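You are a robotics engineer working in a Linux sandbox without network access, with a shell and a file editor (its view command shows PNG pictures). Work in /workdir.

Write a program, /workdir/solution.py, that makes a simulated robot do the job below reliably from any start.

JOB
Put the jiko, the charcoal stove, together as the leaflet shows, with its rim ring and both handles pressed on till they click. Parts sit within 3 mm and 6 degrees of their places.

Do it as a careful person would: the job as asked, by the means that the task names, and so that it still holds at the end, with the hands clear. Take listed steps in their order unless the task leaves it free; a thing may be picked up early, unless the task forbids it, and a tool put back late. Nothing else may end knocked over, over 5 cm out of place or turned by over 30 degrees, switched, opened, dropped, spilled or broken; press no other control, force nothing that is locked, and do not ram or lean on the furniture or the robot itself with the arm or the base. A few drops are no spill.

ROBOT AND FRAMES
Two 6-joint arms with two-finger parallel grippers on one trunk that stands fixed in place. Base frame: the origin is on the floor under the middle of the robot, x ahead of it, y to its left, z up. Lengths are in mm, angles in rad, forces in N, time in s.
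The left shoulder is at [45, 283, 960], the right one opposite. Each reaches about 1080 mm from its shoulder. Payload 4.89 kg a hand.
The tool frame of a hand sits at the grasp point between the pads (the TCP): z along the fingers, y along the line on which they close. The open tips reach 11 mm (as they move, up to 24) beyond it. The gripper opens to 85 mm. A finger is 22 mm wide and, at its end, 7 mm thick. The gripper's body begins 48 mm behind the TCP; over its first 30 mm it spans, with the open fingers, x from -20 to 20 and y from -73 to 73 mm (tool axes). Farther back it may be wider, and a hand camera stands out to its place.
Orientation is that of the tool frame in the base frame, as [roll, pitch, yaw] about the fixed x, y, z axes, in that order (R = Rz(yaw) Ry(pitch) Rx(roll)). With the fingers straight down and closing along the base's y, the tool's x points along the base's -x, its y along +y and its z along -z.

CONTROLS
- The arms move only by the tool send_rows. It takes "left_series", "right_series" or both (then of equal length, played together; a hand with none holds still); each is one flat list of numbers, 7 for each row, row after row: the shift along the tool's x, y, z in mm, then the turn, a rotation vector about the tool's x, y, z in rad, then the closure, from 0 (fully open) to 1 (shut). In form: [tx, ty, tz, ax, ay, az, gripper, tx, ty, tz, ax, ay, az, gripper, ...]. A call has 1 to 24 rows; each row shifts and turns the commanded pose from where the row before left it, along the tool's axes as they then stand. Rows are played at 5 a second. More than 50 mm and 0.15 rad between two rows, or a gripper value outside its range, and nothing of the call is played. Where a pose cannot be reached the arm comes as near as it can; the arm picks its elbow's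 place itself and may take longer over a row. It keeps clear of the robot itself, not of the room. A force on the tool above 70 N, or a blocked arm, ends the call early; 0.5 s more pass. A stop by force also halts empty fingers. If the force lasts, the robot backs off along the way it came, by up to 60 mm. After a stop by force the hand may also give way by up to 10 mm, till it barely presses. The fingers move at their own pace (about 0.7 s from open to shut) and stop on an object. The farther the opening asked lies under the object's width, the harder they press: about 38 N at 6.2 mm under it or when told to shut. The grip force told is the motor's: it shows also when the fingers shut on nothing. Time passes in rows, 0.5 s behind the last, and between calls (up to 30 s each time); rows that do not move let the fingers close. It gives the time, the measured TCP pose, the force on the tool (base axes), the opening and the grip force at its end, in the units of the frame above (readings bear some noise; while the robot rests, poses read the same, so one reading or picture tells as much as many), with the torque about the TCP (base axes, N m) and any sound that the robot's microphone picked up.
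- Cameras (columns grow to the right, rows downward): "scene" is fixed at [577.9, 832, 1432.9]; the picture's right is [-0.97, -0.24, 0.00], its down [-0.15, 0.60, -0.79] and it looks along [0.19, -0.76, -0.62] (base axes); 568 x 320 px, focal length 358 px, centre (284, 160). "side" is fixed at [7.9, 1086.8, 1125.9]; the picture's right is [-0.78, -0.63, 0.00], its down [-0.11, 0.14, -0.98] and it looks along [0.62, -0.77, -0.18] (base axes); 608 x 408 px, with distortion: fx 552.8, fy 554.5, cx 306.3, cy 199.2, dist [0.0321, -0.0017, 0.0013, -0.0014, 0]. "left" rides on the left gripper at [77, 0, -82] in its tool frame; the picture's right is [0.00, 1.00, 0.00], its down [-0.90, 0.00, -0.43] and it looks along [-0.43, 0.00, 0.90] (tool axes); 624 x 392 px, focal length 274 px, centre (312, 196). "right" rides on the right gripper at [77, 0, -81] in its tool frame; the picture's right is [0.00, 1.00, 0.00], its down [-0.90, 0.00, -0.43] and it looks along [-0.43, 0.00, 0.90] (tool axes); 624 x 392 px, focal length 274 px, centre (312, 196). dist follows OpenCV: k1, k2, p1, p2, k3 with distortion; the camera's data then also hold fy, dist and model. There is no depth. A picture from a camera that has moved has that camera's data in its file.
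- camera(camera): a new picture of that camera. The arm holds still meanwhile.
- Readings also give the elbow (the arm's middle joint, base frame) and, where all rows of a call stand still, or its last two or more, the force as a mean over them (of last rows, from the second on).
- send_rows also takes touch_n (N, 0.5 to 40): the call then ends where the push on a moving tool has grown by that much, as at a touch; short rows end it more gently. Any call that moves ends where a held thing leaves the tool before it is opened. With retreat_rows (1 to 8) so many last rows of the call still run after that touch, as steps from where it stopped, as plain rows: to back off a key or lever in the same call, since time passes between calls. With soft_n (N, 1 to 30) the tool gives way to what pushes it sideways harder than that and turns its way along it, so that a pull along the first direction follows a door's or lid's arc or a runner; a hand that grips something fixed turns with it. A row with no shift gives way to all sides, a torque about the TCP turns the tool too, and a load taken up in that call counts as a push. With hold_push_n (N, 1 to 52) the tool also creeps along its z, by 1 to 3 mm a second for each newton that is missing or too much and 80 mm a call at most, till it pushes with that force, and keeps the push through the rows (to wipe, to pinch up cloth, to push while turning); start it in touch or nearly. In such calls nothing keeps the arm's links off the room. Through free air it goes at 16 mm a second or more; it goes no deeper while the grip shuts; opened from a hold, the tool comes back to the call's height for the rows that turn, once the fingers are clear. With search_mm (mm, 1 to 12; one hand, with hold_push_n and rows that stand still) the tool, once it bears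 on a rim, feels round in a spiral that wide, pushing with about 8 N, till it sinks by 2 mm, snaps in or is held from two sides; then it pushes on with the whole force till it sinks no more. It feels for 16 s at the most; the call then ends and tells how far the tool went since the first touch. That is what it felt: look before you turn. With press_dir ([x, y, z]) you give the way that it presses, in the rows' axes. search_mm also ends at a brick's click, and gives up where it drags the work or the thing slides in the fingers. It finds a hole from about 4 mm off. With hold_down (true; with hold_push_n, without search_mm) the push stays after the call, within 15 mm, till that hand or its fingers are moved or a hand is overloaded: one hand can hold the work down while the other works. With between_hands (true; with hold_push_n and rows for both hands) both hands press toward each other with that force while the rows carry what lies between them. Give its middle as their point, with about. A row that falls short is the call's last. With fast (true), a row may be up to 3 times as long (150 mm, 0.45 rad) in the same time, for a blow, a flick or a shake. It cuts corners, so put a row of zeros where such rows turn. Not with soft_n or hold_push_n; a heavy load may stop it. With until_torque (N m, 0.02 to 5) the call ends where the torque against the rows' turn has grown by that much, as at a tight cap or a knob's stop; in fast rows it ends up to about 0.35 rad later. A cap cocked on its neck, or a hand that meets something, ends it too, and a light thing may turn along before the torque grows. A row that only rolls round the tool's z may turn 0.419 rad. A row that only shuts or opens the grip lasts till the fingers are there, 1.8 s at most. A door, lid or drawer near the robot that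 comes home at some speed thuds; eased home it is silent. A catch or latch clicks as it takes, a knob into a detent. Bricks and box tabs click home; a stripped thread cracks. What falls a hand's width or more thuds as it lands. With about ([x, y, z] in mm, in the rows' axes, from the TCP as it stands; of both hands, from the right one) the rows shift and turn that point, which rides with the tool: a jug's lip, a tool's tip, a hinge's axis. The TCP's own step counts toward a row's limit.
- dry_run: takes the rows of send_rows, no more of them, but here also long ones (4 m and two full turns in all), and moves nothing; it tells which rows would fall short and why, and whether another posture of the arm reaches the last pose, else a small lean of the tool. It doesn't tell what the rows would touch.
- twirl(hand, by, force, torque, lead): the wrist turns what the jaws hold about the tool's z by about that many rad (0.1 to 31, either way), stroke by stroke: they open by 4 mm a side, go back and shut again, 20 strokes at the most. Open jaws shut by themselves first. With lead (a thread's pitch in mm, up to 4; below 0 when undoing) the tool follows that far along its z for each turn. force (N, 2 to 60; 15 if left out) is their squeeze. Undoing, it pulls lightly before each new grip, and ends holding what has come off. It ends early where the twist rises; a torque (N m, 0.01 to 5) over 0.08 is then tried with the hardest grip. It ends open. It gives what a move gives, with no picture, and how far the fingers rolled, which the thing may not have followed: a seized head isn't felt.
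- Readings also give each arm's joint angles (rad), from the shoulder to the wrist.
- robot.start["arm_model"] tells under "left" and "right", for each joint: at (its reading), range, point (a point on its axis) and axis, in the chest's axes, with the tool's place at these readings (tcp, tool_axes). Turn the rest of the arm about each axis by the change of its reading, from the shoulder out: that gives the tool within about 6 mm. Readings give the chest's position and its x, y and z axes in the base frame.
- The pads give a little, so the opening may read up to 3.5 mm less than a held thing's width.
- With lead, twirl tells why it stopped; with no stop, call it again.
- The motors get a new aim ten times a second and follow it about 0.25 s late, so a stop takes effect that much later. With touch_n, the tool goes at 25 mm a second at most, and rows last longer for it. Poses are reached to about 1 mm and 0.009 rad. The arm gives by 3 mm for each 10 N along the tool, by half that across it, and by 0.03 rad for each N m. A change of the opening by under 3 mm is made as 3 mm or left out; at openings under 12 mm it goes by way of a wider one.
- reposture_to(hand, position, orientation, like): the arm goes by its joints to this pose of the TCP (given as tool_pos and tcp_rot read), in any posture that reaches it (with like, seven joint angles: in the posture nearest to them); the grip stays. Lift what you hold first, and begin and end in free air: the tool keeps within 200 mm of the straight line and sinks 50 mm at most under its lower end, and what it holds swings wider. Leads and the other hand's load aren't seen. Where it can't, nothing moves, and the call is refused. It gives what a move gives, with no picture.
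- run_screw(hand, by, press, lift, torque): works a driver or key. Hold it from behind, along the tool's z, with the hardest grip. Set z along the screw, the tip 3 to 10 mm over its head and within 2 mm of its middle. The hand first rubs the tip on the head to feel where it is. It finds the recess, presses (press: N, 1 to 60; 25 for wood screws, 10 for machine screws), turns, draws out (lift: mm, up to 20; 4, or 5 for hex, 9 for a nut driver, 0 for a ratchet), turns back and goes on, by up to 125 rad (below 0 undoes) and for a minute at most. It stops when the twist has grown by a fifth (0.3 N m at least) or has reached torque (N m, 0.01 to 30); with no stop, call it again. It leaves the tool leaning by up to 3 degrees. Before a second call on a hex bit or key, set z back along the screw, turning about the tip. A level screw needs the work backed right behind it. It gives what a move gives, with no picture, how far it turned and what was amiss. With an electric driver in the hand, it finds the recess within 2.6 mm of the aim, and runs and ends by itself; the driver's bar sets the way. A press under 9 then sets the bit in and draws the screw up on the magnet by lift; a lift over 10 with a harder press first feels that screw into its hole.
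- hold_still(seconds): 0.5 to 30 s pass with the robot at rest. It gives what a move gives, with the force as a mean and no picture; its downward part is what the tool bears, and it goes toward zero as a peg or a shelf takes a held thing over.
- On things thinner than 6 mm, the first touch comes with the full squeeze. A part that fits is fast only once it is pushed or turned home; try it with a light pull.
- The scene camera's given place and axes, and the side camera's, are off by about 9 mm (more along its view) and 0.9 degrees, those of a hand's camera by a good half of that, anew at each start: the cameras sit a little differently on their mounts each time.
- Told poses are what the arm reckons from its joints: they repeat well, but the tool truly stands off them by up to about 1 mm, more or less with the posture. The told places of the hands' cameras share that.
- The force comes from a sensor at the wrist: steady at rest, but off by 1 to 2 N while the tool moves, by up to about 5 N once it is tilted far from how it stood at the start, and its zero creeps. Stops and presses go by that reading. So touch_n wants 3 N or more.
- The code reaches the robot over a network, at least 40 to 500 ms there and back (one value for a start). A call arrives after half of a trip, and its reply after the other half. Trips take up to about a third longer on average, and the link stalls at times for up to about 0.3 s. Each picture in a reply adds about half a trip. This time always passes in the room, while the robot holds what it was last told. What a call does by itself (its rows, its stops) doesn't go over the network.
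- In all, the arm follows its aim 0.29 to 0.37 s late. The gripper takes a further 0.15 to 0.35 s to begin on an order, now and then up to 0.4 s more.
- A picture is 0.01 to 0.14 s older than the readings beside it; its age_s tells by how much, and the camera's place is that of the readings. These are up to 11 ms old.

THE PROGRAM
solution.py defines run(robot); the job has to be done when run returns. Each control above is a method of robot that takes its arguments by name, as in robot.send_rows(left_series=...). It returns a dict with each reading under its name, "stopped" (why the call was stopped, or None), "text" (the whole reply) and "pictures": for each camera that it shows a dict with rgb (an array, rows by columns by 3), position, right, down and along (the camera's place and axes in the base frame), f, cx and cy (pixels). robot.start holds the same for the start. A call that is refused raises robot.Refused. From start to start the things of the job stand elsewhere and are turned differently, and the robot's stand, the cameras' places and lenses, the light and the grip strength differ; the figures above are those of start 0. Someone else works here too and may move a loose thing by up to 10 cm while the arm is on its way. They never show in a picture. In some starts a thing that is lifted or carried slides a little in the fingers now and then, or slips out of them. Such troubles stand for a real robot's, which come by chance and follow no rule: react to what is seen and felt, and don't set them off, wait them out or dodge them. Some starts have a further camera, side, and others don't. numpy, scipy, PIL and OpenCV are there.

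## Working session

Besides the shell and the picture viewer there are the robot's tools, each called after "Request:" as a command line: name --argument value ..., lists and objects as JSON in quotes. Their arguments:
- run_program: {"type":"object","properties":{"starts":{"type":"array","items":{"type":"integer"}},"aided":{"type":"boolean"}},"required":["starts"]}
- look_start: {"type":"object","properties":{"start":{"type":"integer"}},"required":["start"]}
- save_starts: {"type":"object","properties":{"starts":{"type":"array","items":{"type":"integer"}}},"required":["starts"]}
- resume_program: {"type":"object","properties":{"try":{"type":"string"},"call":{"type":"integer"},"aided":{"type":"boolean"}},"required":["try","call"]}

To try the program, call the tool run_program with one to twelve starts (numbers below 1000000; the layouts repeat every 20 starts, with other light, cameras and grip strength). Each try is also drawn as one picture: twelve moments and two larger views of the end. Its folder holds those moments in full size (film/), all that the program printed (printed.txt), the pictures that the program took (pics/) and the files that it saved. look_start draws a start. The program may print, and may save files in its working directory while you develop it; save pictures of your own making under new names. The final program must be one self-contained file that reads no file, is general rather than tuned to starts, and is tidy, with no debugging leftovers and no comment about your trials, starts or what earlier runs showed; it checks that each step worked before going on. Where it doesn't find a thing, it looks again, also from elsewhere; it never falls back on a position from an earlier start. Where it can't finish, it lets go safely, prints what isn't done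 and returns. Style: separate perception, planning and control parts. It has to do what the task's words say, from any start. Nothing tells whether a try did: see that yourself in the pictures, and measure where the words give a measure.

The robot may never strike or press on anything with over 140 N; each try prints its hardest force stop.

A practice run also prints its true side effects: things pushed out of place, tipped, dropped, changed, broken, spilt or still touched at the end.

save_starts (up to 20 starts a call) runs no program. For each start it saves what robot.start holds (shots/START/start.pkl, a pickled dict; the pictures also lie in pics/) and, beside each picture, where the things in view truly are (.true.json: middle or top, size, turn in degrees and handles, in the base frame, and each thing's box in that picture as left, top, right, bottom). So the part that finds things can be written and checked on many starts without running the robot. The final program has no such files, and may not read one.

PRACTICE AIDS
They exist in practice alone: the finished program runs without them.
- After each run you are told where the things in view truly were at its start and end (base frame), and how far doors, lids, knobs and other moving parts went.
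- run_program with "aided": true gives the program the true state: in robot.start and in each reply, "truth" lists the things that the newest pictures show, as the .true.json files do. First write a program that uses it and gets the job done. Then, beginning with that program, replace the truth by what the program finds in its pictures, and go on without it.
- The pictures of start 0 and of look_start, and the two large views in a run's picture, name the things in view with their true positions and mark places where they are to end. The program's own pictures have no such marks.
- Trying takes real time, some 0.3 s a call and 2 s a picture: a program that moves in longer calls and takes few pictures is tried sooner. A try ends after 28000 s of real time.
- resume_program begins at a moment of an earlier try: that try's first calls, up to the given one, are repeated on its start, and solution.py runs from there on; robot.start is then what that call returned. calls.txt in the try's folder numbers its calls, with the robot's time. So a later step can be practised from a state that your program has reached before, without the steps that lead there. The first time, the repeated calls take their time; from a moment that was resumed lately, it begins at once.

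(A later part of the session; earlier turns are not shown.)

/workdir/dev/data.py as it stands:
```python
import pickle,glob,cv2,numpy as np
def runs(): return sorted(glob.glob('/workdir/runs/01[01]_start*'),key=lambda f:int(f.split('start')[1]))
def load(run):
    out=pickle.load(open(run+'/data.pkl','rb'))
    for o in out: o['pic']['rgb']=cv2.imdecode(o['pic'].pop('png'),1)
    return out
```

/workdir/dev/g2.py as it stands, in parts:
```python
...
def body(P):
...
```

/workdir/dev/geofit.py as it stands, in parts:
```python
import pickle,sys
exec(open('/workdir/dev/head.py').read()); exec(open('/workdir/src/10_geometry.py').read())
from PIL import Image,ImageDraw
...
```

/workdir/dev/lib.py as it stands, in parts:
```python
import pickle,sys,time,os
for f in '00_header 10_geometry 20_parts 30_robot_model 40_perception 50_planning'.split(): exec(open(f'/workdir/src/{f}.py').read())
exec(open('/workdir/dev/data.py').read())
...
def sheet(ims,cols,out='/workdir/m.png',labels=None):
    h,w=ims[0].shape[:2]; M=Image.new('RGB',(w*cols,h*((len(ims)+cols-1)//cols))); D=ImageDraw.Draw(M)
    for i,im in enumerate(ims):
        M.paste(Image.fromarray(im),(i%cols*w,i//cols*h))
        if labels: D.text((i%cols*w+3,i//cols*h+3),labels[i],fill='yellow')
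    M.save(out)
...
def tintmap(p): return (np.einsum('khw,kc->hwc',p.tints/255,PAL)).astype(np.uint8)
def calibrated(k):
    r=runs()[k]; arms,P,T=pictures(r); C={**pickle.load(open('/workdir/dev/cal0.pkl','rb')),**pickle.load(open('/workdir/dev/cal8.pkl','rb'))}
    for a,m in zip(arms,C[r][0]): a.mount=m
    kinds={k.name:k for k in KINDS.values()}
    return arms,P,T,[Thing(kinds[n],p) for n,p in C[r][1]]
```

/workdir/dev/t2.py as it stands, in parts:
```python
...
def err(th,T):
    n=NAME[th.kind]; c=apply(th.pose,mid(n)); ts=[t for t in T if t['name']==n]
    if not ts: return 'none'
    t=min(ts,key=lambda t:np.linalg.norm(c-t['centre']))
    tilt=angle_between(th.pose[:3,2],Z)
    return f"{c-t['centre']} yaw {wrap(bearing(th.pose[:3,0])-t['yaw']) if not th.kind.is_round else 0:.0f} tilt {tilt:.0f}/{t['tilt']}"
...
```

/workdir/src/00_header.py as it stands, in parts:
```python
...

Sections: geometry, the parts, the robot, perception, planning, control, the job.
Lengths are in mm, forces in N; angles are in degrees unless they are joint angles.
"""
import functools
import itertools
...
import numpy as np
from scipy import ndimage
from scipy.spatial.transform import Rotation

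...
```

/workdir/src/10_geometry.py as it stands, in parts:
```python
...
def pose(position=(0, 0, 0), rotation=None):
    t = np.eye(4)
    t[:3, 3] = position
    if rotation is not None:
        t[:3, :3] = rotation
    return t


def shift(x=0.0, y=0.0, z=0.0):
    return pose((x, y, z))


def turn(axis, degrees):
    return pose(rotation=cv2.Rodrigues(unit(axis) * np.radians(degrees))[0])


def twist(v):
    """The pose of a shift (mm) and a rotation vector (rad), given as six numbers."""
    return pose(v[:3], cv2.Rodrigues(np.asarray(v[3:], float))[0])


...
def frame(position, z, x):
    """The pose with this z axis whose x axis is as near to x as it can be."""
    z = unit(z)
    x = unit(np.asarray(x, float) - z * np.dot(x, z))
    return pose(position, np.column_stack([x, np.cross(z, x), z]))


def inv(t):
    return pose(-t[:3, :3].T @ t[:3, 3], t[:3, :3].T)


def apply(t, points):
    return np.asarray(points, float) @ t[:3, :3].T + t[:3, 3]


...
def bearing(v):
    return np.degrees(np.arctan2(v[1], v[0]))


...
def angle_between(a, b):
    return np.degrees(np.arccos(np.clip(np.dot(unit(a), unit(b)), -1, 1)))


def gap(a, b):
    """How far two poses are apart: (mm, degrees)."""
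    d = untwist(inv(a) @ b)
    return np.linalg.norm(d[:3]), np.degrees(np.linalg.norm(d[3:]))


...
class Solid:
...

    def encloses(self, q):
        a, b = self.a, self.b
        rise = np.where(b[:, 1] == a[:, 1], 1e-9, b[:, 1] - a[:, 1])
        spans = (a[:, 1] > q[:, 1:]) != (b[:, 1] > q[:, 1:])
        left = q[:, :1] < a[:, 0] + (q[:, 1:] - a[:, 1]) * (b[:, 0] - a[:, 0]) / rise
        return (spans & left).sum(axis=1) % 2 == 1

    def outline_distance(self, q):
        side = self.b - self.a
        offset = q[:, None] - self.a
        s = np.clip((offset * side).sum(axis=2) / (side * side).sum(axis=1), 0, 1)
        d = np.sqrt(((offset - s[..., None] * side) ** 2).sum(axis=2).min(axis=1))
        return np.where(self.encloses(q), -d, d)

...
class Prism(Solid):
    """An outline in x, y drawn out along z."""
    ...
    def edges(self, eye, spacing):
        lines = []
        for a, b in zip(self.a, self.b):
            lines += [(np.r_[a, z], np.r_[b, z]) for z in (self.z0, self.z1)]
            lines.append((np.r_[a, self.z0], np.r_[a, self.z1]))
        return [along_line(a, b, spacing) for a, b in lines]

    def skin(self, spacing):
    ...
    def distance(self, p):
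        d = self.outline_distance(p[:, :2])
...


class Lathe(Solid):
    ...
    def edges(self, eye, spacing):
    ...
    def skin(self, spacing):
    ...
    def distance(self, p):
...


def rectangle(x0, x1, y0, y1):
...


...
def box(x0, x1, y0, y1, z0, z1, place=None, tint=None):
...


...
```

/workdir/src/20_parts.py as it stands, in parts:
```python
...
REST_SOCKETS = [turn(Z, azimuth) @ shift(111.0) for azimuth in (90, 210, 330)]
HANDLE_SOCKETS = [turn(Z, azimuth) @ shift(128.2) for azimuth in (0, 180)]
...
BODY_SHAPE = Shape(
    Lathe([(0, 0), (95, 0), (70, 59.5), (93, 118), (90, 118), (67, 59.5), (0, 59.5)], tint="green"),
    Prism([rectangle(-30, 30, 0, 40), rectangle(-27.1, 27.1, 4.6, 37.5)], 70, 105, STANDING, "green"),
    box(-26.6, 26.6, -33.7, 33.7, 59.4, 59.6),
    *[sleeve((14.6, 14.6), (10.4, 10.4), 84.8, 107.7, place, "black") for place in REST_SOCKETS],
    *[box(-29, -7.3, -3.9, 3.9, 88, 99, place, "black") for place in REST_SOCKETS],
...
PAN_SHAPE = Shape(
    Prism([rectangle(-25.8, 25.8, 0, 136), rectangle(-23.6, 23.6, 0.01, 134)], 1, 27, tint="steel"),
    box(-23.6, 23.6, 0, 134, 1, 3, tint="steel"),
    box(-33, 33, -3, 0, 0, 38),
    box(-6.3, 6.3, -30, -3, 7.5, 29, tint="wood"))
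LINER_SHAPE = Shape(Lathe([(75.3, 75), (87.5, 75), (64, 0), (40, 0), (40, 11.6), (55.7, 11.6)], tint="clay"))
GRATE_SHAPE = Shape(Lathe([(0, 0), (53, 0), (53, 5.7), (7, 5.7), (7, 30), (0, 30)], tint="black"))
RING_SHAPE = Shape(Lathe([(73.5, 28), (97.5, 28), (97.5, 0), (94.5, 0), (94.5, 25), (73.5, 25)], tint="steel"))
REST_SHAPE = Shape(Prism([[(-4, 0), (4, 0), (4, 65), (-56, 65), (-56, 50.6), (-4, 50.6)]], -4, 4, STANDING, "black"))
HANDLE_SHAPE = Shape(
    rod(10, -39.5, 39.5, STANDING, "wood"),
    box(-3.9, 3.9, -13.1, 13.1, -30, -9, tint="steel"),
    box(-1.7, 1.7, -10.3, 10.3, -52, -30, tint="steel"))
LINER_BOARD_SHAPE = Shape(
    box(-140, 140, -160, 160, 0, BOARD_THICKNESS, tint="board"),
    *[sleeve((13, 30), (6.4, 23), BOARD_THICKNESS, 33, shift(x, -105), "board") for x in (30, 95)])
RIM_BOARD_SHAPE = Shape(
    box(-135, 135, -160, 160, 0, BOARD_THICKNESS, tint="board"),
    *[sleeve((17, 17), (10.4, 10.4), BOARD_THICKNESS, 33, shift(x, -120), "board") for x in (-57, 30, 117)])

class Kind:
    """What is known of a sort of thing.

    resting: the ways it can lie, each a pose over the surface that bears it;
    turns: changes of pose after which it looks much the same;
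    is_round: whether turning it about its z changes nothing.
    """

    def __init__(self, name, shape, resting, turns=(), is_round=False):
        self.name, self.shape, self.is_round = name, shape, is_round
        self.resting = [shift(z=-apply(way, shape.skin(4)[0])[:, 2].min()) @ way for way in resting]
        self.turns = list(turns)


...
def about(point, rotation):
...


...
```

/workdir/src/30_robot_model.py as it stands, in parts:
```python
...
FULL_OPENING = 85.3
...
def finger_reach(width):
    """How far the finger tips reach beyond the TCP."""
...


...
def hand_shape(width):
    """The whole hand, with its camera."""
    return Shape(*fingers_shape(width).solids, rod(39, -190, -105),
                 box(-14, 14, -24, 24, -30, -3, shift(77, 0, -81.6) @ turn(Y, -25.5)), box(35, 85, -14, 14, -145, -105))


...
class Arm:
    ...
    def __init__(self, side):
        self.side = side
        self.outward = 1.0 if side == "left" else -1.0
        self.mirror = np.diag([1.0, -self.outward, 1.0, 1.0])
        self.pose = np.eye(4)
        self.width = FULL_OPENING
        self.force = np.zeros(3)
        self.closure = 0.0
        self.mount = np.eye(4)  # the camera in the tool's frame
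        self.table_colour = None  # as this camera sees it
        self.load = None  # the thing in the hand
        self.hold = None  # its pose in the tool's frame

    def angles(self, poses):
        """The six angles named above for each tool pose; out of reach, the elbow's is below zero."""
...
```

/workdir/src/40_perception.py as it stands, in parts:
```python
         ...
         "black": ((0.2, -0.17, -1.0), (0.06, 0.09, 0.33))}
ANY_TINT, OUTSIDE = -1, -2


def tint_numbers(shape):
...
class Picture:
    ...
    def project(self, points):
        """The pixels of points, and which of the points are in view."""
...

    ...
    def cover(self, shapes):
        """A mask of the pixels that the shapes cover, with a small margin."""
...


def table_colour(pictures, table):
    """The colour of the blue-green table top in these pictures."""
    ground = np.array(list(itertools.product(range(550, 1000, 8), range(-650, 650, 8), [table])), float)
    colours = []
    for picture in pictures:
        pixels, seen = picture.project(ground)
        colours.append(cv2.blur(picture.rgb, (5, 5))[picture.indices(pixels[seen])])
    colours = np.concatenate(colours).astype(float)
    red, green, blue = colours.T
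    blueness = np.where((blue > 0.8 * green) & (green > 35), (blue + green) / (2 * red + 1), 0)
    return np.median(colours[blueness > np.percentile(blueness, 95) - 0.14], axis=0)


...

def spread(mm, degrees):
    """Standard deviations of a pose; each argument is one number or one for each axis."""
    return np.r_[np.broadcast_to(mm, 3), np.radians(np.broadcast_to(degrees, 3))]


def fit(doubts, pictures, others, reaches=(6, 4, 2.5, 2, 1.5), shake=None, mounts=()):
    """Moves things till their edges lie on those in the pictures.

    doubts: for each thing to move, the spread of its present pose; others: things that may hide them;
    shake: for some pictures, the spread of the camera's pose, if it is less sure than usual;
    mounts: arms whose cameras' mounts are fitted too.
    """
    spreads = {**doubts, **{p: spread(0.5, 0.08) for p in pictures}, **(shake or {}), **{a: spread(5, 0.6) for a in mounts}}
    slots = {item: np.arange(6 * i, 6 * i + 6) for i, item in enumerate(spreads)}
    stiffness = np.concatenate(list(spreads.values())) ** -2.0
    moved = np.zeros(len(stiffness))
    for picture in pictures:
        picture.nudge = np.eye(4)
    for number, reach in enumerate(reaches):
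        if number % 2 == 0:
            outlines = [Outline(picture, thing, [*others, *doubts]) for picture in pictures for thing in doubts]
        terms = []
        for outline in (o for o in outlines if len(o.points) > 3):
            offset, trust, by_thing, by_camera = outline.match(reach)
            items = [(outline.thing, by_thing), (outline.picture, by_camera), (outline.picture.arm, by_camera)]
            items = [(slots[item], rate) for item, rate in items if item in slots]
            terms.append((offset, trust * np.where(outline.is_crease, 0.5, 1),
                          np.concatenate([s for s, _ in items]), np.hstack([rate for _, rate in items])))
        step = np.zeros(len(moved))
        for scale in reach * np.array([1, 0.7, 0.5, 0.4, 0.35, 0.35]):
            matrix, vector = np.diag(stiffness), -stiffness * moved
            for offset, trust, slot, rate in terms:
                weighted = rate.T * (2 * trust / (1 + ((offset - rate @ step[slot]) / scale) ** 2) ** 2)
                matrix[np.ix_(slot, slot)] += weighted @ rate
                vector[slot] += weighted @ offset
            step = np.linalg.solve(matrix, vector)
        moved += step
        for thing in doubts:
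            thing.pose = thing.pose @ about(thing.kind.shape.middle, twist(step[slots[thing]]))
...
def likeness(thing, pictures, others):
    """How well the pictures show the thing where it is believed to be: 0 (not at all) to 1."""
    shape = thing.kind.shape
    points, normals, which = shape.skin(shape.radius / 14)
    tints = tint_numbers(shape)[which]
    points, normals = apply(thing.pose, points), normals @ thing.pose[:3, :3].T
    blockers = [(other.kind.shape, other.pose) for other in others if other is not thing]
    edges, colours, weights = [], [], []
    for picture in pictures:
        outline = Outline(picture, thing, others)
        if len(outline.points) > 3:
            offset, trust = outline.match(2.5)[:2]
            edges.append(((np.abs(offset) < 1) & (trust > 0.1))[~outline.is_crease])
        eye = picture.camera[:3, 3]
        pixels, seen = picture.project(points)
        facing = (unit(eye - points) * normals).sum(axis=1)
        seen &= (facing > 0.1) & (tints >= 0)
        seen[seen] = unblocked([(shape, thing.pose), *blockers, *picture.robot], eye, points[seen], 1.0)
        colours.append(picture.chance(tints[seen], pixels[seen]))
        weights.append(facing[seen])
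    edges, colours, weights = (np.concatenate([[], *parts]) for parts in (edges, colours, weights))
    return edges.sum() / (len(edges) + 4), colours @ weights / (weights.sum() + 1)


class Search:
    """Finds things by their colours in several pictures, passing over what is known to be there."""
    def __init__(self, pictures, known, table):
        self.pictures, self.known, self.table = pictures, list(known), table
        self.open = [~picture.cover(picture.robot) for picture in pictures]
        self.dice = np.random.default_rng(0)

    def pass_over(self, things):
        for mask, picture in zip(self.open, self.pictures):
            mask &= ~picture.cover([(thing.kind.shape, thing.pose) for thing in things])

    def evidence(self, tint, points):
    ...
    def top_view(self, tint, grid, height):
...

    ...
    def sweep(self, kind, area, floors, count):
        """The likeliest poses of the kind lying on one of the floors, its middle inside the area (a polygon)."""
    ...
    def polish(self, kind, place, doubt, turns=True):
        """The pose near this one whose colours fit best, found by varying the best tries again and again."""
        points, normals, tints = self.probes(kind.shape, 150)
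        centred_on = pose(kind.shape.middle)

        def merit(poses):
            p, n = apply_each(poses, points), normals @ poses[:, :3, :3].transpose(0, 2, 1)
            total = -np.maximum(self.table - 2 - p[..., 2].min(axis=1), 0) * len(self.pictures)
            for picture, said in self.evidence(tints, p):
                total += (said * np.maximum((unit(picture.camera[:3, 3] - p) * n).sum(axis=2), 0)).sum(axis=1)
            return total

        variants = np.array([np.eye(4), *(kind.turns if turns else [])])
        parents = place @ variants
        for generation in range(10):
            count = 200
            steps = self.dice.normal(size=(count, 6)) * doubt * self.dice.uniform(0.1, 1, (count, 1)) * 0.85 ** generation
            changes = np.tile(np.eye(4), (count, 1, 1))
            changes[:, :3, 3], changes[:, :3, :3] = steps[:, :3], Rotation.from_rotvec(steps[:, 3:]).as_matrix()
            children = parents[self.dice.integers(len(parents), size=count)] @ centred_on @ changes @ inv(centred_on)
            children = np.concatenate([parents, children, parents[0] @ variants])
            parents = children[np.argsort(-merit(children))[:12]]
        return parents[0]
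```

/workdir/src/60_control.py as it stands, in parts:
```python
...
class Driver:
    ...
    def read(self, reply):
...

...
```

View /workdir/m.png

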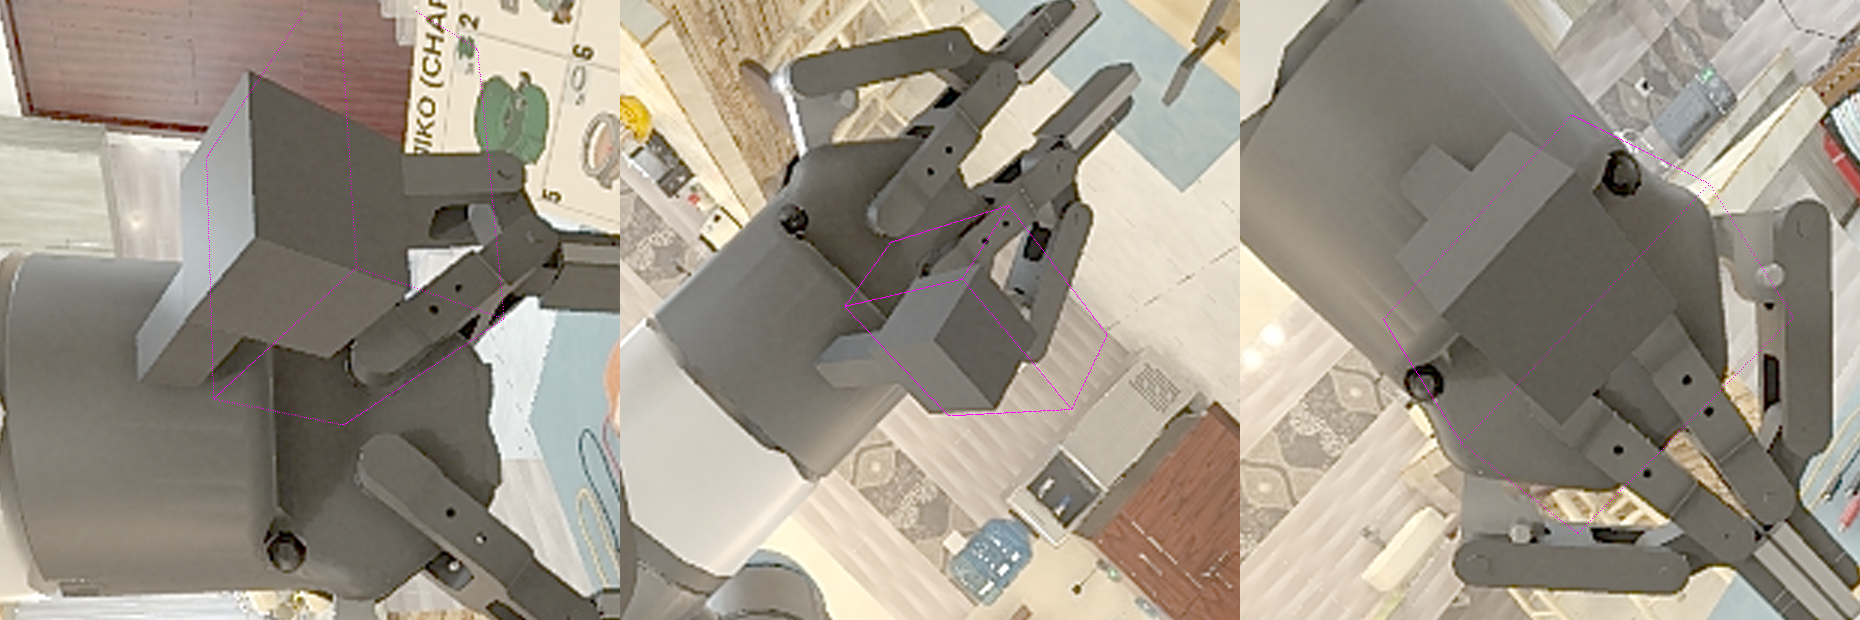

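```bash
cd /workdir; git init -q . 2>/dev/null; printf 'runs\nshots\npics\nstart0\n*.png\n*.pkl\n' > .gitignore; mv src/30_robot_model.py src/20_robot_model.py; mv src/20_parts.py src/30_parts.py; sed -i "s/20_parts 30_robot_model/20_robot_model 30_parts/" dev/lib.py
python - <<'E'
p='src/20_robot_model.py'; s=open(p).read()
s=s.replace("box(-14, 14, -24, 24, -30, -3, shift(77, 0, -81.6) @ turn(Y, -25.5)), box(35, 85, -14, 14, -145, -105))","box(-17, 17, -17, 17, -32, 0, shift(77, 0, -81.6) @ turn(Y, -25.5)), box(35, 75, -8, 8, -124, -98))")
s=s.replace("""        self.hold = None  # its pose in the tool's frame
""","""        self.hold = None  # its pose in the tool's frame
        self.grip = None  # how it was gripped
""")
open(p,'w').write(s.rstrip('\n')+'\n\n\n')

p='src/10_geometry.py'; s=open(p).read()
s=s.replace('''def apply(t, points):''','''def about(point, change):
    return pose(point) @ change @ pose(-np.asarray(point, float))


def apply(t, points):''')
s=s.replace('''    def encloses(self, q):''','''    def moved(self, by):
        other = copy.copy(self)
        other.place = by @ self.place
        other.back = inv(other.place)
        return other

    def encloses(self, q):''')
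open(p,'w').write(s)
p='src/00_header.py'; s=open(p).read()
s=s.replace("import functools","import copy\nimport functools").replace("from scipy import ndimage\n","").replace("Sections: geometry, the parts, the robot,","Sections: geometry, the robot, the parts,")
open(p,'w').write(s)

p='src/30_parts.py'; s=open(p).read()
s=s[:s.index("class Kind:")]+'''class Grip:
    """A way to hold a part or, with no width, to press on it with the shut finger tips.

    contact: a frame between the pads, turned like the tool; beyond: how far the tips reach past it;
    cost: how much worse it is than the best grip; for_seating: whether the part may be put in place so.
    """

    def __init__(self, contact, width, beyond, cost, for_seating):
        self.point, self.width, self.cost, self.for_seating = contact[:3, 3], width, cost, for_seating
        self.tool = contact @ shift(z=beyond - finger_reach(width))  # in the part's frame
        self.opening = min(width + 16, FULL_OPENING) if width else 0.0


def grips(point, fingers, closing, width, beyond, leans, cost=0.0, for_seating=True, places=(np.eye(4),)):
    """Grips at a point, repeated at each of the places, leaning about the closing line, the camera on either side."""
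    contact = frame(point, fingers, np.cross(closing, fingers))
    return [Grip(place @ contact @ turn(Y, lean) @ turn(Z, flip), width, beyond, cost + min(abs(lean), 60) / 40, for_seating)
            for place in places for lean in leans for flip in (0, 180)]


def around(axis, step, start=0, end=360):
    return [turn(axis, degrees) for degrees in np.arange(start, end, step)]


ANY_LEAN = range(-180, 180, 15)
SOME_LEAN = (0, -15, 15, -30, 30)
BODY_GRIPS = grips((87.5, 0, 107.8), (-0.366, 0, -0.93), (0.93, 0, -0.366), 3, 11, SOME_LEAN, places=around(Z, 10))
PAN_GRIPS = [
    *grips((0, -18, 19), -Z, X, 12.6, 8, ANY_LEAN),
    *grips((0, -18, 18), Y, Z, 21.5, 5, range(-90, 91, 15), 2, False),
    *grips((0, 0, 14), -Z, X, 51.6, 7, ANY_LEAN, 0, False, [shift(y=45), shift(y=90)]),
    *grips((0, 0, 14), Y, Z, 26, 20, (-90, 90), 2, False, [shift(y=60)])]
LINER_GRIPS = [
    *grips((77.2, 0, 61.6), (-0.299, 0, -0.954), (0.954, 0, -0.299), 14, 15, SOME_LEAN, places=around(Z, 20)),
    *grips((53.5, 0, 5), Z, X, 28, 6, SOME_LEAN, 2, False, around(Z, 30))]
GRATE_GRIPS = [
    *grips((0, 0, 19), -Z, Y, 14, 8, (0, -12, 12, -24, 24), places=around(Z, 30)),
    *grips((42, 0, 2.85), -X, Z, 5.7, 11, SOME_LEAN, 2, False, around(Z, 30))]
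RING_GRIPS = [
    *grips((85.5, 0, 24), -Z, X, 24, 6, (0, -12, 12, -24, 24), places=around(Z, 20)),
    *grips((96, 0, 8), Z, X, 3, 12, SOME_LEAN, 2, False, around(Z, 30))]
REST_GRIPS = [
    *grips((-1, 0, 56), -Z, Y, 8, 9, ANY_LEAN),
    *grips((-7, 0, 59), -Z, Y, 8, 6, ANY_LEAN, 0.5),
    *grips((-42, 0, 58), -Z, Y, 8, 6, ANY_LEAN, 2, False),
    *grips((0, 0, 14), -Z, Y, 8, 6, ANY_LEAN, 2, False),
    *grips((0, 0, 57.8), X, Z, 14.4, 2.5, (-90, 90), 1, False, [shift(-22), shift(-44)]),
    *grips((0, 0, 0), Z, X, 8, 2.5, (-90, 90), 1, False, [shift(z=12), shift(z=32)])]
HANDLE_GRIPS = [
    *[grip for along in (0, -12, 12, -27, 27) for roll in range(-180, 180, 15)
      for grip in grips((0, along, 0), -Z, X, 20, 7.5, SOME_LEAN + (-45, 45), abs(along) / 10 + min(abs(roll), 45) / 30,
                        abs(roll) <= 30, [turn(Y, roll)])],
    *grips((0, 0, -24), -Z, Y, 26, 3.5, (-105, -90, -75, 75, 90, 105), 0, False)]
RING_PRESSES = grips((85.5, 0, 28), -Z, Y, 0, 0, (0, -12, 12, -24, 24), places=[
    place @ about((85.5, 0, 28), turn(X, sway)) for place in around(Z, 15) for sway in (0, -15, 15)])
HANDLE_PRESSES = grips((0, 0, 10), -Z, X, 0, 0, (0, -10, 10, -20, 20), places=around(Z, 45))


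class Kind:
    """What is known of a sort of thing.

    resting: the ways it can lie, each a pose over the surface that bears it;
    turns: changes of pose after which it looks much the same;
    is_round: whether turning it about its z changes nothing.
    """

    def __init__(self, name, shape, resting, turns=(), ways_to_grip=(), is_round=False):
        self.name, self.shape, self.turns, self.grips, self.is_round = name, shape, turns, ways_to_grip, is_round
        self.resting = [shift(z=-apply(way, shape.skin(4)[0])[:, 2].min()) @ way for way in resting]


UPRIGHT, OVER = np.eye(4), turn(X, 180)
BODY = Kind("body", BODY_SHAPE, [UPRIGHT], around(Z, 10, 10), BODY_GRIPS)
PAN = Kind("ash pan", PAN_SHAPE, around(Y, 90),
           [about((0, 68, 14), change) for change in (turn(Z, 180), *around(Y, 90, 90))], PAN_GRIPS)
LINER = Kind("clay liner", LINER_SHAPE, [UPRIGHT, OVER, turn(X, 72.5)], (), LINER_GRIPS, is_round=True)
GRATE = Kind("grate", GRATE_SHAPE, [UPRIGHT, turn(X, 152)], [about((0, 0, 3), OVER)], GRATE_GRIPS, is_round=True)
RING = Kind("rim ring", RING_SHAPE, [UPRIGHT, OVER], [about((0, 0, 14), OVER)], RING_GRIPS, is_round=True)
REST = Kind("pot rest", REST_SHAPE, [UPRIGHT, turn(X, 90), turn(X, -90)],
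            [about((-26, 0, 58), turn(Z, 180)), about((0, 0, 58), turn((1, 0, 1), 180))], REST_GRIPS)
HANDLE = Kind("handle", HANDLE_SHAPE, [turn(Y, a) for a in (0, 50, 81)], around(Y, 15, 15), HANDLE_GRIPS)
BOARDS = [Kind(name, shape, [UPRIGHT], around(Z, 90, 90))
          for name, shape in (("liner board", LINER_BOARD_SHAPE), ("rim board", RIM_BOARD_SHAPE))]


class Seat:
    """A part's place on the stove.

    poses: the part's poses there, all equally right, in the body's frame; way: the direction in which it goes in;
    entry: how far before its place its tip (a point of the part) meets the opening;
    short: how far before its place the fingers may have to let go of it; lift: how high it goes in over its place;
    presses: ways to press it till it clicks, and hands: how many of them that takes.
    """

    def __init__(self, kind, poses, entry, tip, way=-Z, short=0.0, lift=0.0, presses=(), hands=1):
        self.kind, self.poses, self.entry, self.tip, self.way = kind, np.array(poses), entry, np.array(tip, float), way
        self.short, self.lift, self.presses, self.hands = short, lift, presses, hands

    def before(self, distance, above=0.0):
        """The shift from the place back along the way in."""
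        return pose((self.lift + above) * Z - distance * self.way)

    def error(self, relative):
        """How far (mm, degrees) a pose in the body's frame is from this place."""
        middle = self.kind.shape.middle
        if self.kind.is_round:
            degrees = angle_between(relative[:3, 2], Z)
        else:
            degrees = min(gap(relative, place)[1] for place in self.poses)
        return np.linalg.norm(apply(relative, middle) - apply(self.poses[0], middle)), degrees


SEATS = [  # in the leaflet's order
    Seat(PAN, [shift(0, -105, 3.7)], 136, (0, 136, 27), way=Y, lift=3.0),
    Seat(LINER, shift(z=59.5) @ around(Z, 15), 40, (0, 0, 12), short=17),
    Seat(GRATE, shift(z=71.4) @ around(Z, 15), 25, (0, 0, 6)),
    Seat(RING, shift(z=110) @ around(Z, 15), 8, (0, 0, 28), short=6, presses=RING_PRESSES, hands=2),
    *[Seat(REST, [socket @ shift(z=87.3)], 20.5, (0, 0, 0)) for socket in REST_SOCKETS],
    *[Seat(HANDLE, socket @ shift(z=124.7) @ around(Z, 180), 22, (0, 0, -52), short=3, presses=HANDLE_PRESSES)
      for socket in HANDLE_SOCKETS]]


class Thing:
    """One thing of some kind, where it is believed to be."""

    def __init__(self, kind, place):
        self.kind, self.pose = kind, place
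        self.seat = None  # set once it is on the stove

    @property
    def middle(self):
        return apply(self.pose, self.kind.shape.middle)

    def points(self, count=40):
        points = self.kind.shape.skin(self.kind.shape.radius / 9)[0]
        return apply(self.pose, points[::max(1, len(points) // count)])


'''
open(p,'w').write(s)

p='src/40_perception.py'; s=open(p).read()
s=s.replace('''def spread(mm, degrees):
    """Standard deviations of a pose; each argument is one number or one for each axis."""
    return np.r_[np.broadcast_to(mm, 3), np.radians(np.broadcast_to(degrees, 3))]
''','''def spread(mm, degrees, axes=np.eye(4)):
    """How unsure a pose is, as a matrix that turns six unit errors into a twist.

    The standard deviations, one number or one for each axis, hold along and about the given axes.
    """
    rotation, lever = axes[:3, :3], np.cross(axes[:3, 3], axes[:3, :3].T).T
    return np.block([[rotation, lever], [0 * rotation, rotation]]) * np.r_[
        np.broadcast_to(mm, 3), np.radians(np.broadcast_to(degrees, 3))]
''')
s=s.replace("stiffness = np.concatenate(list(spreads.values())) ** -2.0","stiffness = block_diag(*[np.linalg.inv(s @ s.T) for s in spreads.values()])")
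s=s.replace("matrix, vector = np.diag(stiffness), -stiffness * moved","matrix, vector = stiffness.copy(), -stiffness @ moved")
s=s.replace("steps = self.dice.normal(size=(count, 6)) * doubt * self","steps = self.dice.normal(size=(count, 6)) @ doubt.T * self")
s=s.replace("def table_colour(pictures, table):","def table_colour(pictures, height):").replace("range(-650, 650, 8), [table])","range(-650, 650, 8), [height])")
s=s.rstrip('\n')+'''

    def table_top(self):
        """The outline of the table top within the arms' reach."""
        grid = np.stack(np.meshgrid(np.arange(300.0, 1150, 6), np.arange(-900.0, 900, 6), indexing="ij"), axis=-1)
        blue = cv2.morphologyEx(np.uint8(self.top_view(0, grid, self.table) > 0.1), cv2.MORPH_OPEN, np.ones((3, 3)))
        labels = cv2.connectedComponents(cv2.morphologyEx(blue, cv2.MORPH_CLOSE, np.ones((13, 13))))[1] * blue
        largest = np.bincount(labels.ravel(), blue.ravel()).argmax()
        return cv2.approxPolyDP(cv2.convexHull(np.float32(grid[labels == largest])), 5, True)[:, 0].astype(float)

    def find(self, kinds, area, floors, count=1, guesses=(), shake=None):
        """Up to `count` things of these kinds that the pictures show well, the best first."""
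        tries = []
        for kind in kinds:
            for place in [*guesses, *self.sweep(kind, area, floors, count + 3)]:
                thing = Thing(kind, self.polish(kind, place, spread(6, 10)))
                pictures = [picture for picture in self.pictures if picture.project(thing.points())[1].mean() > 0.4]
                if pictures:
                    fit({thing: spread(5, 6)}, pictures, self.known, shake=dict.fromkeys(pictures, shake) if shake is not None else None)
                    tries.append((likeness(thing, pictures, self.known), thing))
        found = []
        for score, thing in sorted(tries, key=lambda t: -t[0]):
            if score > RECOGNISED and len(found) < count and not any(overlap(thing, other) for other in [*found, *self.known]):
                found.append(thing)
        return found


def overlap(a, b):
    """Whether two things would take up much of the same room."""
    depth = b.kind.shape.distance(apply(inv(b.pose), a.points(150)))
    return (depth < (3 if a.kind is b.kind else -3)).mean() > 0.3
'''
s=s.replace("return edges.sum() / (len(edges) + 4), colours @ weights / (weights.sum() + 1)","return edges.sum() / (len(edges) + 4) * np.sqrt(colours @ weights / (weights.sum() + 1))")
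s=s.replace("ANY_TINT, OUTSIDE = -1, -2\n","ANY_TINT, OUTSIDE = -1, -2\nRECOGNISED = 0.5  # the least likeness at which a thing counts as seen\n")
open(p,'w').write(s+'\n\n')
p='src/00_header.py'; s=open(p).read()
s=s.replace("from scipy.spatial","from scipy.linalg import block_diag\nfrom scipy.spatial")
open(p,'w').write(s)
E
cat > src/45_world.py <<'E'
class World:
    """What is believed about the table and the things on it, and how pictures change that belief."""

    def __init__(self, arms):
        self.arms, self.things, self.body = arms, [], None
        self.table = 760.0  # the height of a usual table, till the body shows the true one
        self.top = Prism([rectangle(450, 1100, -750, 750)], 0, 1)  # its outline
        self.far = 1000.0  # things that are no part of the job may stand beyond this x

    def other(self, arm):
        return self.arms[arm is self.arms[0]]

    def holder(self, thing):
        return next((arm for arm in self.arms if arm.load is thing), None)

    def loose(self, kind):
        return [thing for thing in self.things if thing.kind is kind and thing.seat is None]

    def seated(self):
        return [thing for thing in self.things if thing.seat is not None]

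    def margin(self, points):
        """How far inside the table's outline the points are."""
        return -self.top.outline_distance(np.reshape(points, (-1, 3))[:, :2])

    def area(self, near=None, reach=150.0):
        """Where things may lie: on the table, this side of the far limit and, if asked, near a point."""
        low, high = self.top.low[:2], np.array([self.far + 40, self.top.high[1]])
        if near is not None:
            near = np.clip(near[:2], low, high)
            low, high = np.maximum(low, near - reach), np.minimum(high, near + reach)
        window = np.float32(rectangle(low[0], high[0], low[1], high[1]))
        return cv2.intersectConvexConvex(np.float32(self.top.a), window)[1][:, 0].astype(float)

    def move_body(self, place):
        """Stands the body on the table at this pose, with all that is on it."""
        place = shift(*place[:2, 3], self.table) @ turn(Z, bearing(place[:3, 0]))
        for thing in self.seated():
            thing.pose = place @ inv(self.body.pose) @ thing.pose
        self.body.pose = place

    def read_scene(self, pictures):
        """From the first pictures: the table, where the cameras sit on the hands, and the things."""
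        for arm in self.arms:
            arm.table_colour = table_colour([picture for picture in pictures if picture.arm is arm], self.table)
        shake = spread(3, 0.3)
        search = Search(pictures, [], self.table - 60)
        self.things = search.find([BODY], self.area(), self.table + np.arange(-50, 51, 25), shake=shake)
        if not self.things:
            return
        self.body = self.things[0]
        self.calibrate(pictures)
        search = Search(pictures, self.things, self.table)
        self.top = Prism([search.table_top()], 0, 1)
        self.far = max(self.far, self.body.pose[0, 3] + 120)
        for kinds, count in (([LINER], 1), ([GRATE], 1), ([RING], 1), (BOARDS, 2)):
            self.add(search, search.find(kinds, self.area(), [self.table + (kinds is not BOARDS) * 5], count, shake=shake))
        self.calibrate(pictures)
        search = Search(pictures, self.things, self.table)
        for kind, count in ((PAN, 1), (REST, 3), (HANDLE, 2)):
            self.add(search, search.find([kind], self.area(), [self.table + 5], count))

    def add(self, search, things):
        self.things += things
        search.pass_over(things)

    def calibrate(self, pictures):
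        fit({thing: spread(8, 2) for thing in self.things}, pictures, [], (10, 7, 5, 3, 2, 1.5), mounts=self.arms)
        self.table = self.body.pose[2, 3]
        self.move_body(self.body.pose)


E
python - <<'E'
p='/workdir/src/40_perception.py'; s=open(p).read()
s=s.replace('''        self.pictures, self.known, self.table = pictures, list(known), table
        self.open = [~picture.cover(picture.robot) for picture in pictures]
        self.dice = np.random.default_rng(0)

    def pass_over(self, things):
        for mask, picture in zip(self.open, self.pictures):
            mask &= ~picture.cover([(thing.kind.shape, thing.pose) for thing in things])
''','''        self.pictures, self.known, self.table = pictures, [], table
        self.open = [~picture.cover(picture.robot) for picture in pictures]
        self.dice = np.random.default_rng(0)
        self.pass_over(known)

    def pass_over(self, things):
        self.known += things
        for mask, picture in zip(self.open, self.pictures):
            mask &= ~picture.cover([(thing.kind.shape, thing.pose) for thing in things if thing.kind not in BOARDS])
''')
open(p,'w').write(s)
E
sed -i "s/40_perception 50_planning/40_perception 45_world 50_planning/" dev/lib.py
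cat > dev/t7.py <<'E'
exec(open('/workdir/dev/t2.py').read().split("if __name__")[0])
_l=likeness; LOG=[]
def likeness(t,p,o):
    v=_l(t,p,o); t.score=v; LOG.append(t); return v
for k in map(int,sys.argv[1:]):
    r=runs()[k]; arms,P,T=pictures(r); S=[p for p in P if p.name=='survey']; B=[p for p in P if p.name=='body']
    S=S+B[1:3]+B[4:6]; LOG.clear(); t0=time.process_time()
    w=World(arms); w.read_scene(S); print(r,f'{time.process_time()-t0:.0f}s table {w.table:.1f} edge {w.top.low[:2]} {w.top.high[:2]} n={len(w.things)}')
    for t in w.things: print(f'   {t.kind.name:12s} {t.score:.2f} {err(t,T):48s} rest:',np.array(sorted([u.score for u in LOG if u.kind is t.kind and u not in w.things])[::-1][:4]))
E
(timeout 570 python dev/t7.py 0 1 2 > /tmp/a.txt &  timeout 570 python dev/t7.py 3 4 5 > /tmp/b.txt; wait); cat /tmp/a.txt /tmp/b.txt
```

```text
/workdir/runs/010_start2 30s table 739.6 edge [ 630. -330.] [1146.  588.] n=5
   body         0.84 [-0.01  0.17 -0.4 ] yaw 0 tilt 0/0               rest: [0.15 0.15 0.14]
   grate        0.91 [ -0.77  -1.02 -25.62] yaw 0 tilt 179/0          rest: [0.05 0.04 0.02]
   rim ring     0.77 [0.2  0.45 0.21] yaw 0 tilt 0/0                  rest: [0.25 0.11 0.05]
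   rim board    0.92 [-0.36  0.73 -0.1 ] yaw 180 tilt 0/0             rest: [0.34 0.14 0.08 0.08]
   liner board  0.79 [  3.93 638.71   0.04] yaw 177 tilt 0/0          rest: [0.19 0.09 0.08 0.06]
/workdir/runs/010_start10 28s table 740.3 edge [ 582. -630.] [1146.  684.] n=10
   body         0.88 [-0.45  0.43  0.26] yaw 0 tilt 0/0               rest: [0.14]
   clay liner   0.89 [-0.16  0.11  0.73] yaw 0 tilt 0/0               rest: [0.31 0.23 0.19]
   grate        0.92 [-1.74 -0.06 -0.44] yaw 0 tilt 2/0               rest: [0.92 0.61 0.06]
   rim ring     0.81 [-0.75  1.33  0.75] yaw 0 tilt 0/0               rest: [0.16 0.13 0.1 ]
   rim board    0.88 [-0.79  1.2   0.7 ] yaw 0 tilt 0/0               rest: [0.63 0.45 0.4  0.06]
   liner board  0.83 [ -9.15 645.21 -15.22] yaw -177 tilt 6/0         rest: [0.48 0.17 0.09 0.07]
   ash pan      0.50 [-184.93 -168.9     3.34] yaw -84 tilt 83/5      rest: [0.4  0.25 0.22]
   pot rest     0.56 [ 1.56 -0.15  0.66] yaw -81 tilt 91/1            rest: [0.31 0.21 0.2  0.12]
   handle       0.86 [-1.14  0.01  0.78] yaw -5 tilt 75/75            rest: [0.85 0.8  0.12]
   handle       0.82 [-0.7  -1.01 -0.35] yaw -180 tilt 49/50          rest: [0.85 0.8  0.12]
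/workdir/runs/010_start13 29s table 739.3 edge [ 582. -276.] [1146.  636.] n=6
   body         0.87 [ 0.2   0.4  -0.65] yaw -0 tilt 0/0              rest: [0.12 0.1 ]
   grate        0.91 [-1.52 -0.05 -1.66] yaw 0 tilt 5/5               rest: [0.91 0.84 0.51]
   rim ring     0.76 [-0.24 -0.04  0.25] yaw 0 tilt 0/0               rest: [0.17 0.11 0.09]
   rim board    0.93 [ 0.01 -0.27  0.47] yaw -180 tilt 0/0            rest: [0.37 0.25 0.17 0.06]
   liner board  0.82 [ -1.99 629.64   0.51] yaw -180 tilt 0/0         rest: [0.11 0.1  0.06 0.02]
   pot rest     0.55 [-1.67 -0.13 -1.39] yaw 1 tilt 2/1               rest: [0.38 0.33 0.31 0.07]
/workdir/runs/010_start14 29s table 740.5 edge [ 630. -630.] [1146.  684.] n=11
   body         0.81 [-0.41 -0.64  0.46] yaw -0 tilt 0/0              rest: [0.13 0.12]
   clay liner   0.86 [-0.28 -0.79  0.7 ] yaw 0 tilt 0/0               rest: [0.4  0.18 0.17]
   grate        0.91 [-0.41 -2.19 -1.32] yaw 0 tilt 1/0               rest: [0.91 0.82 0.02]
   rim ring     0.78 [-0.91 -0.29  1.16] yaw 0 tilt 0/0               rest: [0.18 0.09 0.05]
   rim board    0.90 [-0.67  0.11  0.71] yaw 180 tilt 0/0             rest: [0.66 0.16 0.09 0.02]
   liner board  0.81 [  8.52 638.22   0.46] yaw 177 tilt 0/0          rest: [0.35 0.26 0.19 0.14]
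   ash pan      0.54 [-242.13  664.21   -0.82] yaw -171 tilt 94/4     rest: [0.5  0.48 0.47]
   pot rest     0.71 [ 0.03 -0.41  0.3 ] yaw 0 tilt 2/1               rest: [0.28 0.07 0.07]
   pot rest     0.58 [-0.54  1.79 -1.39] yaw -14 tilt 91/1            rest: [0.28 0.07 0.07]
   pot rest     0.56 [-1.7  -0.29 -0.25] yaw 179 tilt 1/1             rest: [0.28 0.07 0.07]
   handle       0.80 [-0.63 -1.29 -0.19] yaw 180 tilt 82/81           rest: [0.29 0.27 0.19 0.12]
/workdir/runs/011_start103 29s table 739.9 edge [ 582. -726.] [1146.  588.] n=9
   body         0.81 [ 0.79  0.42 -0.05] yaw -0 tilt 0/0              rest: [0.14]
   clay liner   0.87 [ 0.1  -0.45  0.56] yaw 0 tilt 0/0               rest: [0.36 0.35 0.2 ]
   grate        0.91 [ 0.02 -0.36 -1.97] yaw 0 tilt 1/0               rest: [0.91 0.91 0.08]
   rim ring     0.81 [0.04 0.95 0.12] yaw 0 tilt 0/0                  rest: [0.22 0.18 0.14]
   rim board    0.92 [0.16 0.54 0.24] yaw -180 tilt 0/0               rest: [0.23 0.21 0.06]
   rim board    0.63 [   7.62 -650.83    1.02] yaw -6 tilt 0/0        rest: [0.23 0.21 0.06]
   ash pan      0.50 [-277.05  -31.76   -3.25] yaw -72 tilt 79/9      rest: [0.41 0.3  0.3 ]
   handle       0.85 [ 0.38 -0.65 -0.64] yaw 170 tilt 82/81           rest: [0.83 0.32 0.24]
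   handle       0.84 [-0.17 -0.39 -0.36] yaw 164 tilt 81/81           rest: [0.83 0.32 0.24]
/workdir/runs/011_start104 28s table 741.1 edge [ 582. -678.] [1146.  636.] n=8
   body         0.89 [0.91 0.96 1.07] yaw -0 tilt 0/0                 rest: [0.16]
   clay liner   0.87 [0.48 0.25 1.47] yaw 0 tilt 0/0                  rest: [0.34 0.18 0.1 ]
   grate        0.93 [-0.68 -0.11 -0.16] yaw 0 tilt 8/8               rest: [0.92 0.92 0.08]
   rim ring     0.80 [0.42 0.54 1.4 ] yaw 0 tilt 0/0                  rest: [0.19 0.14 0.03]
   liner board  0.81 [  1.34 624.78  -2.86] yaw 176 tilt 2/0          rest: [0.16 0.12 0.11 0.1 ]
   rim board    0.72 [  -1.09 -613.38    1.65] yaw -176 tilt 0/0      rest: [0.51 0.47 0.11 0.08]
   pot rest     0.57 [-0.34 -0.17  0.78] yaw 1 tilt 2/1               rest: [0.35 0.07 0.04 0.01]
   handle       0.87 [1.06 0.1  0.45] yaw -174 tilt 81/81             rest: [0.24 0.21 0.19 0.18]
```

```bash
cd /workdir; cat > dev/t8.py <<'E'
exec(open('/workdir/dev/lib.py').read())
ims=[]
for k in (1,4,5):
    arms,P,T,things=calibrated(k); S=[p for p in P if p.name=='survey']
    for p in (S[0],S[4],S[2]):
        c=[t for t in T if t['name']==('ash pan' if p.arm.side=='right' else 'pot rest')][0]['centre']
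        u,v=p.project(np.array([c],float))[0][0].astype(int); u=np.clip(u,80,544); v=np.clip(v,80,312)
        for im in (p.rgb,tintmap(p)): ims.append(cv2.resize(im[v-80:v+80,u-80:u+80],None,fx=2,fy=2,interpolation=cv2.INTER_NEAREST))
sheet(ims,6)
E
python dev/t8.py
```

```text
(no output)
```

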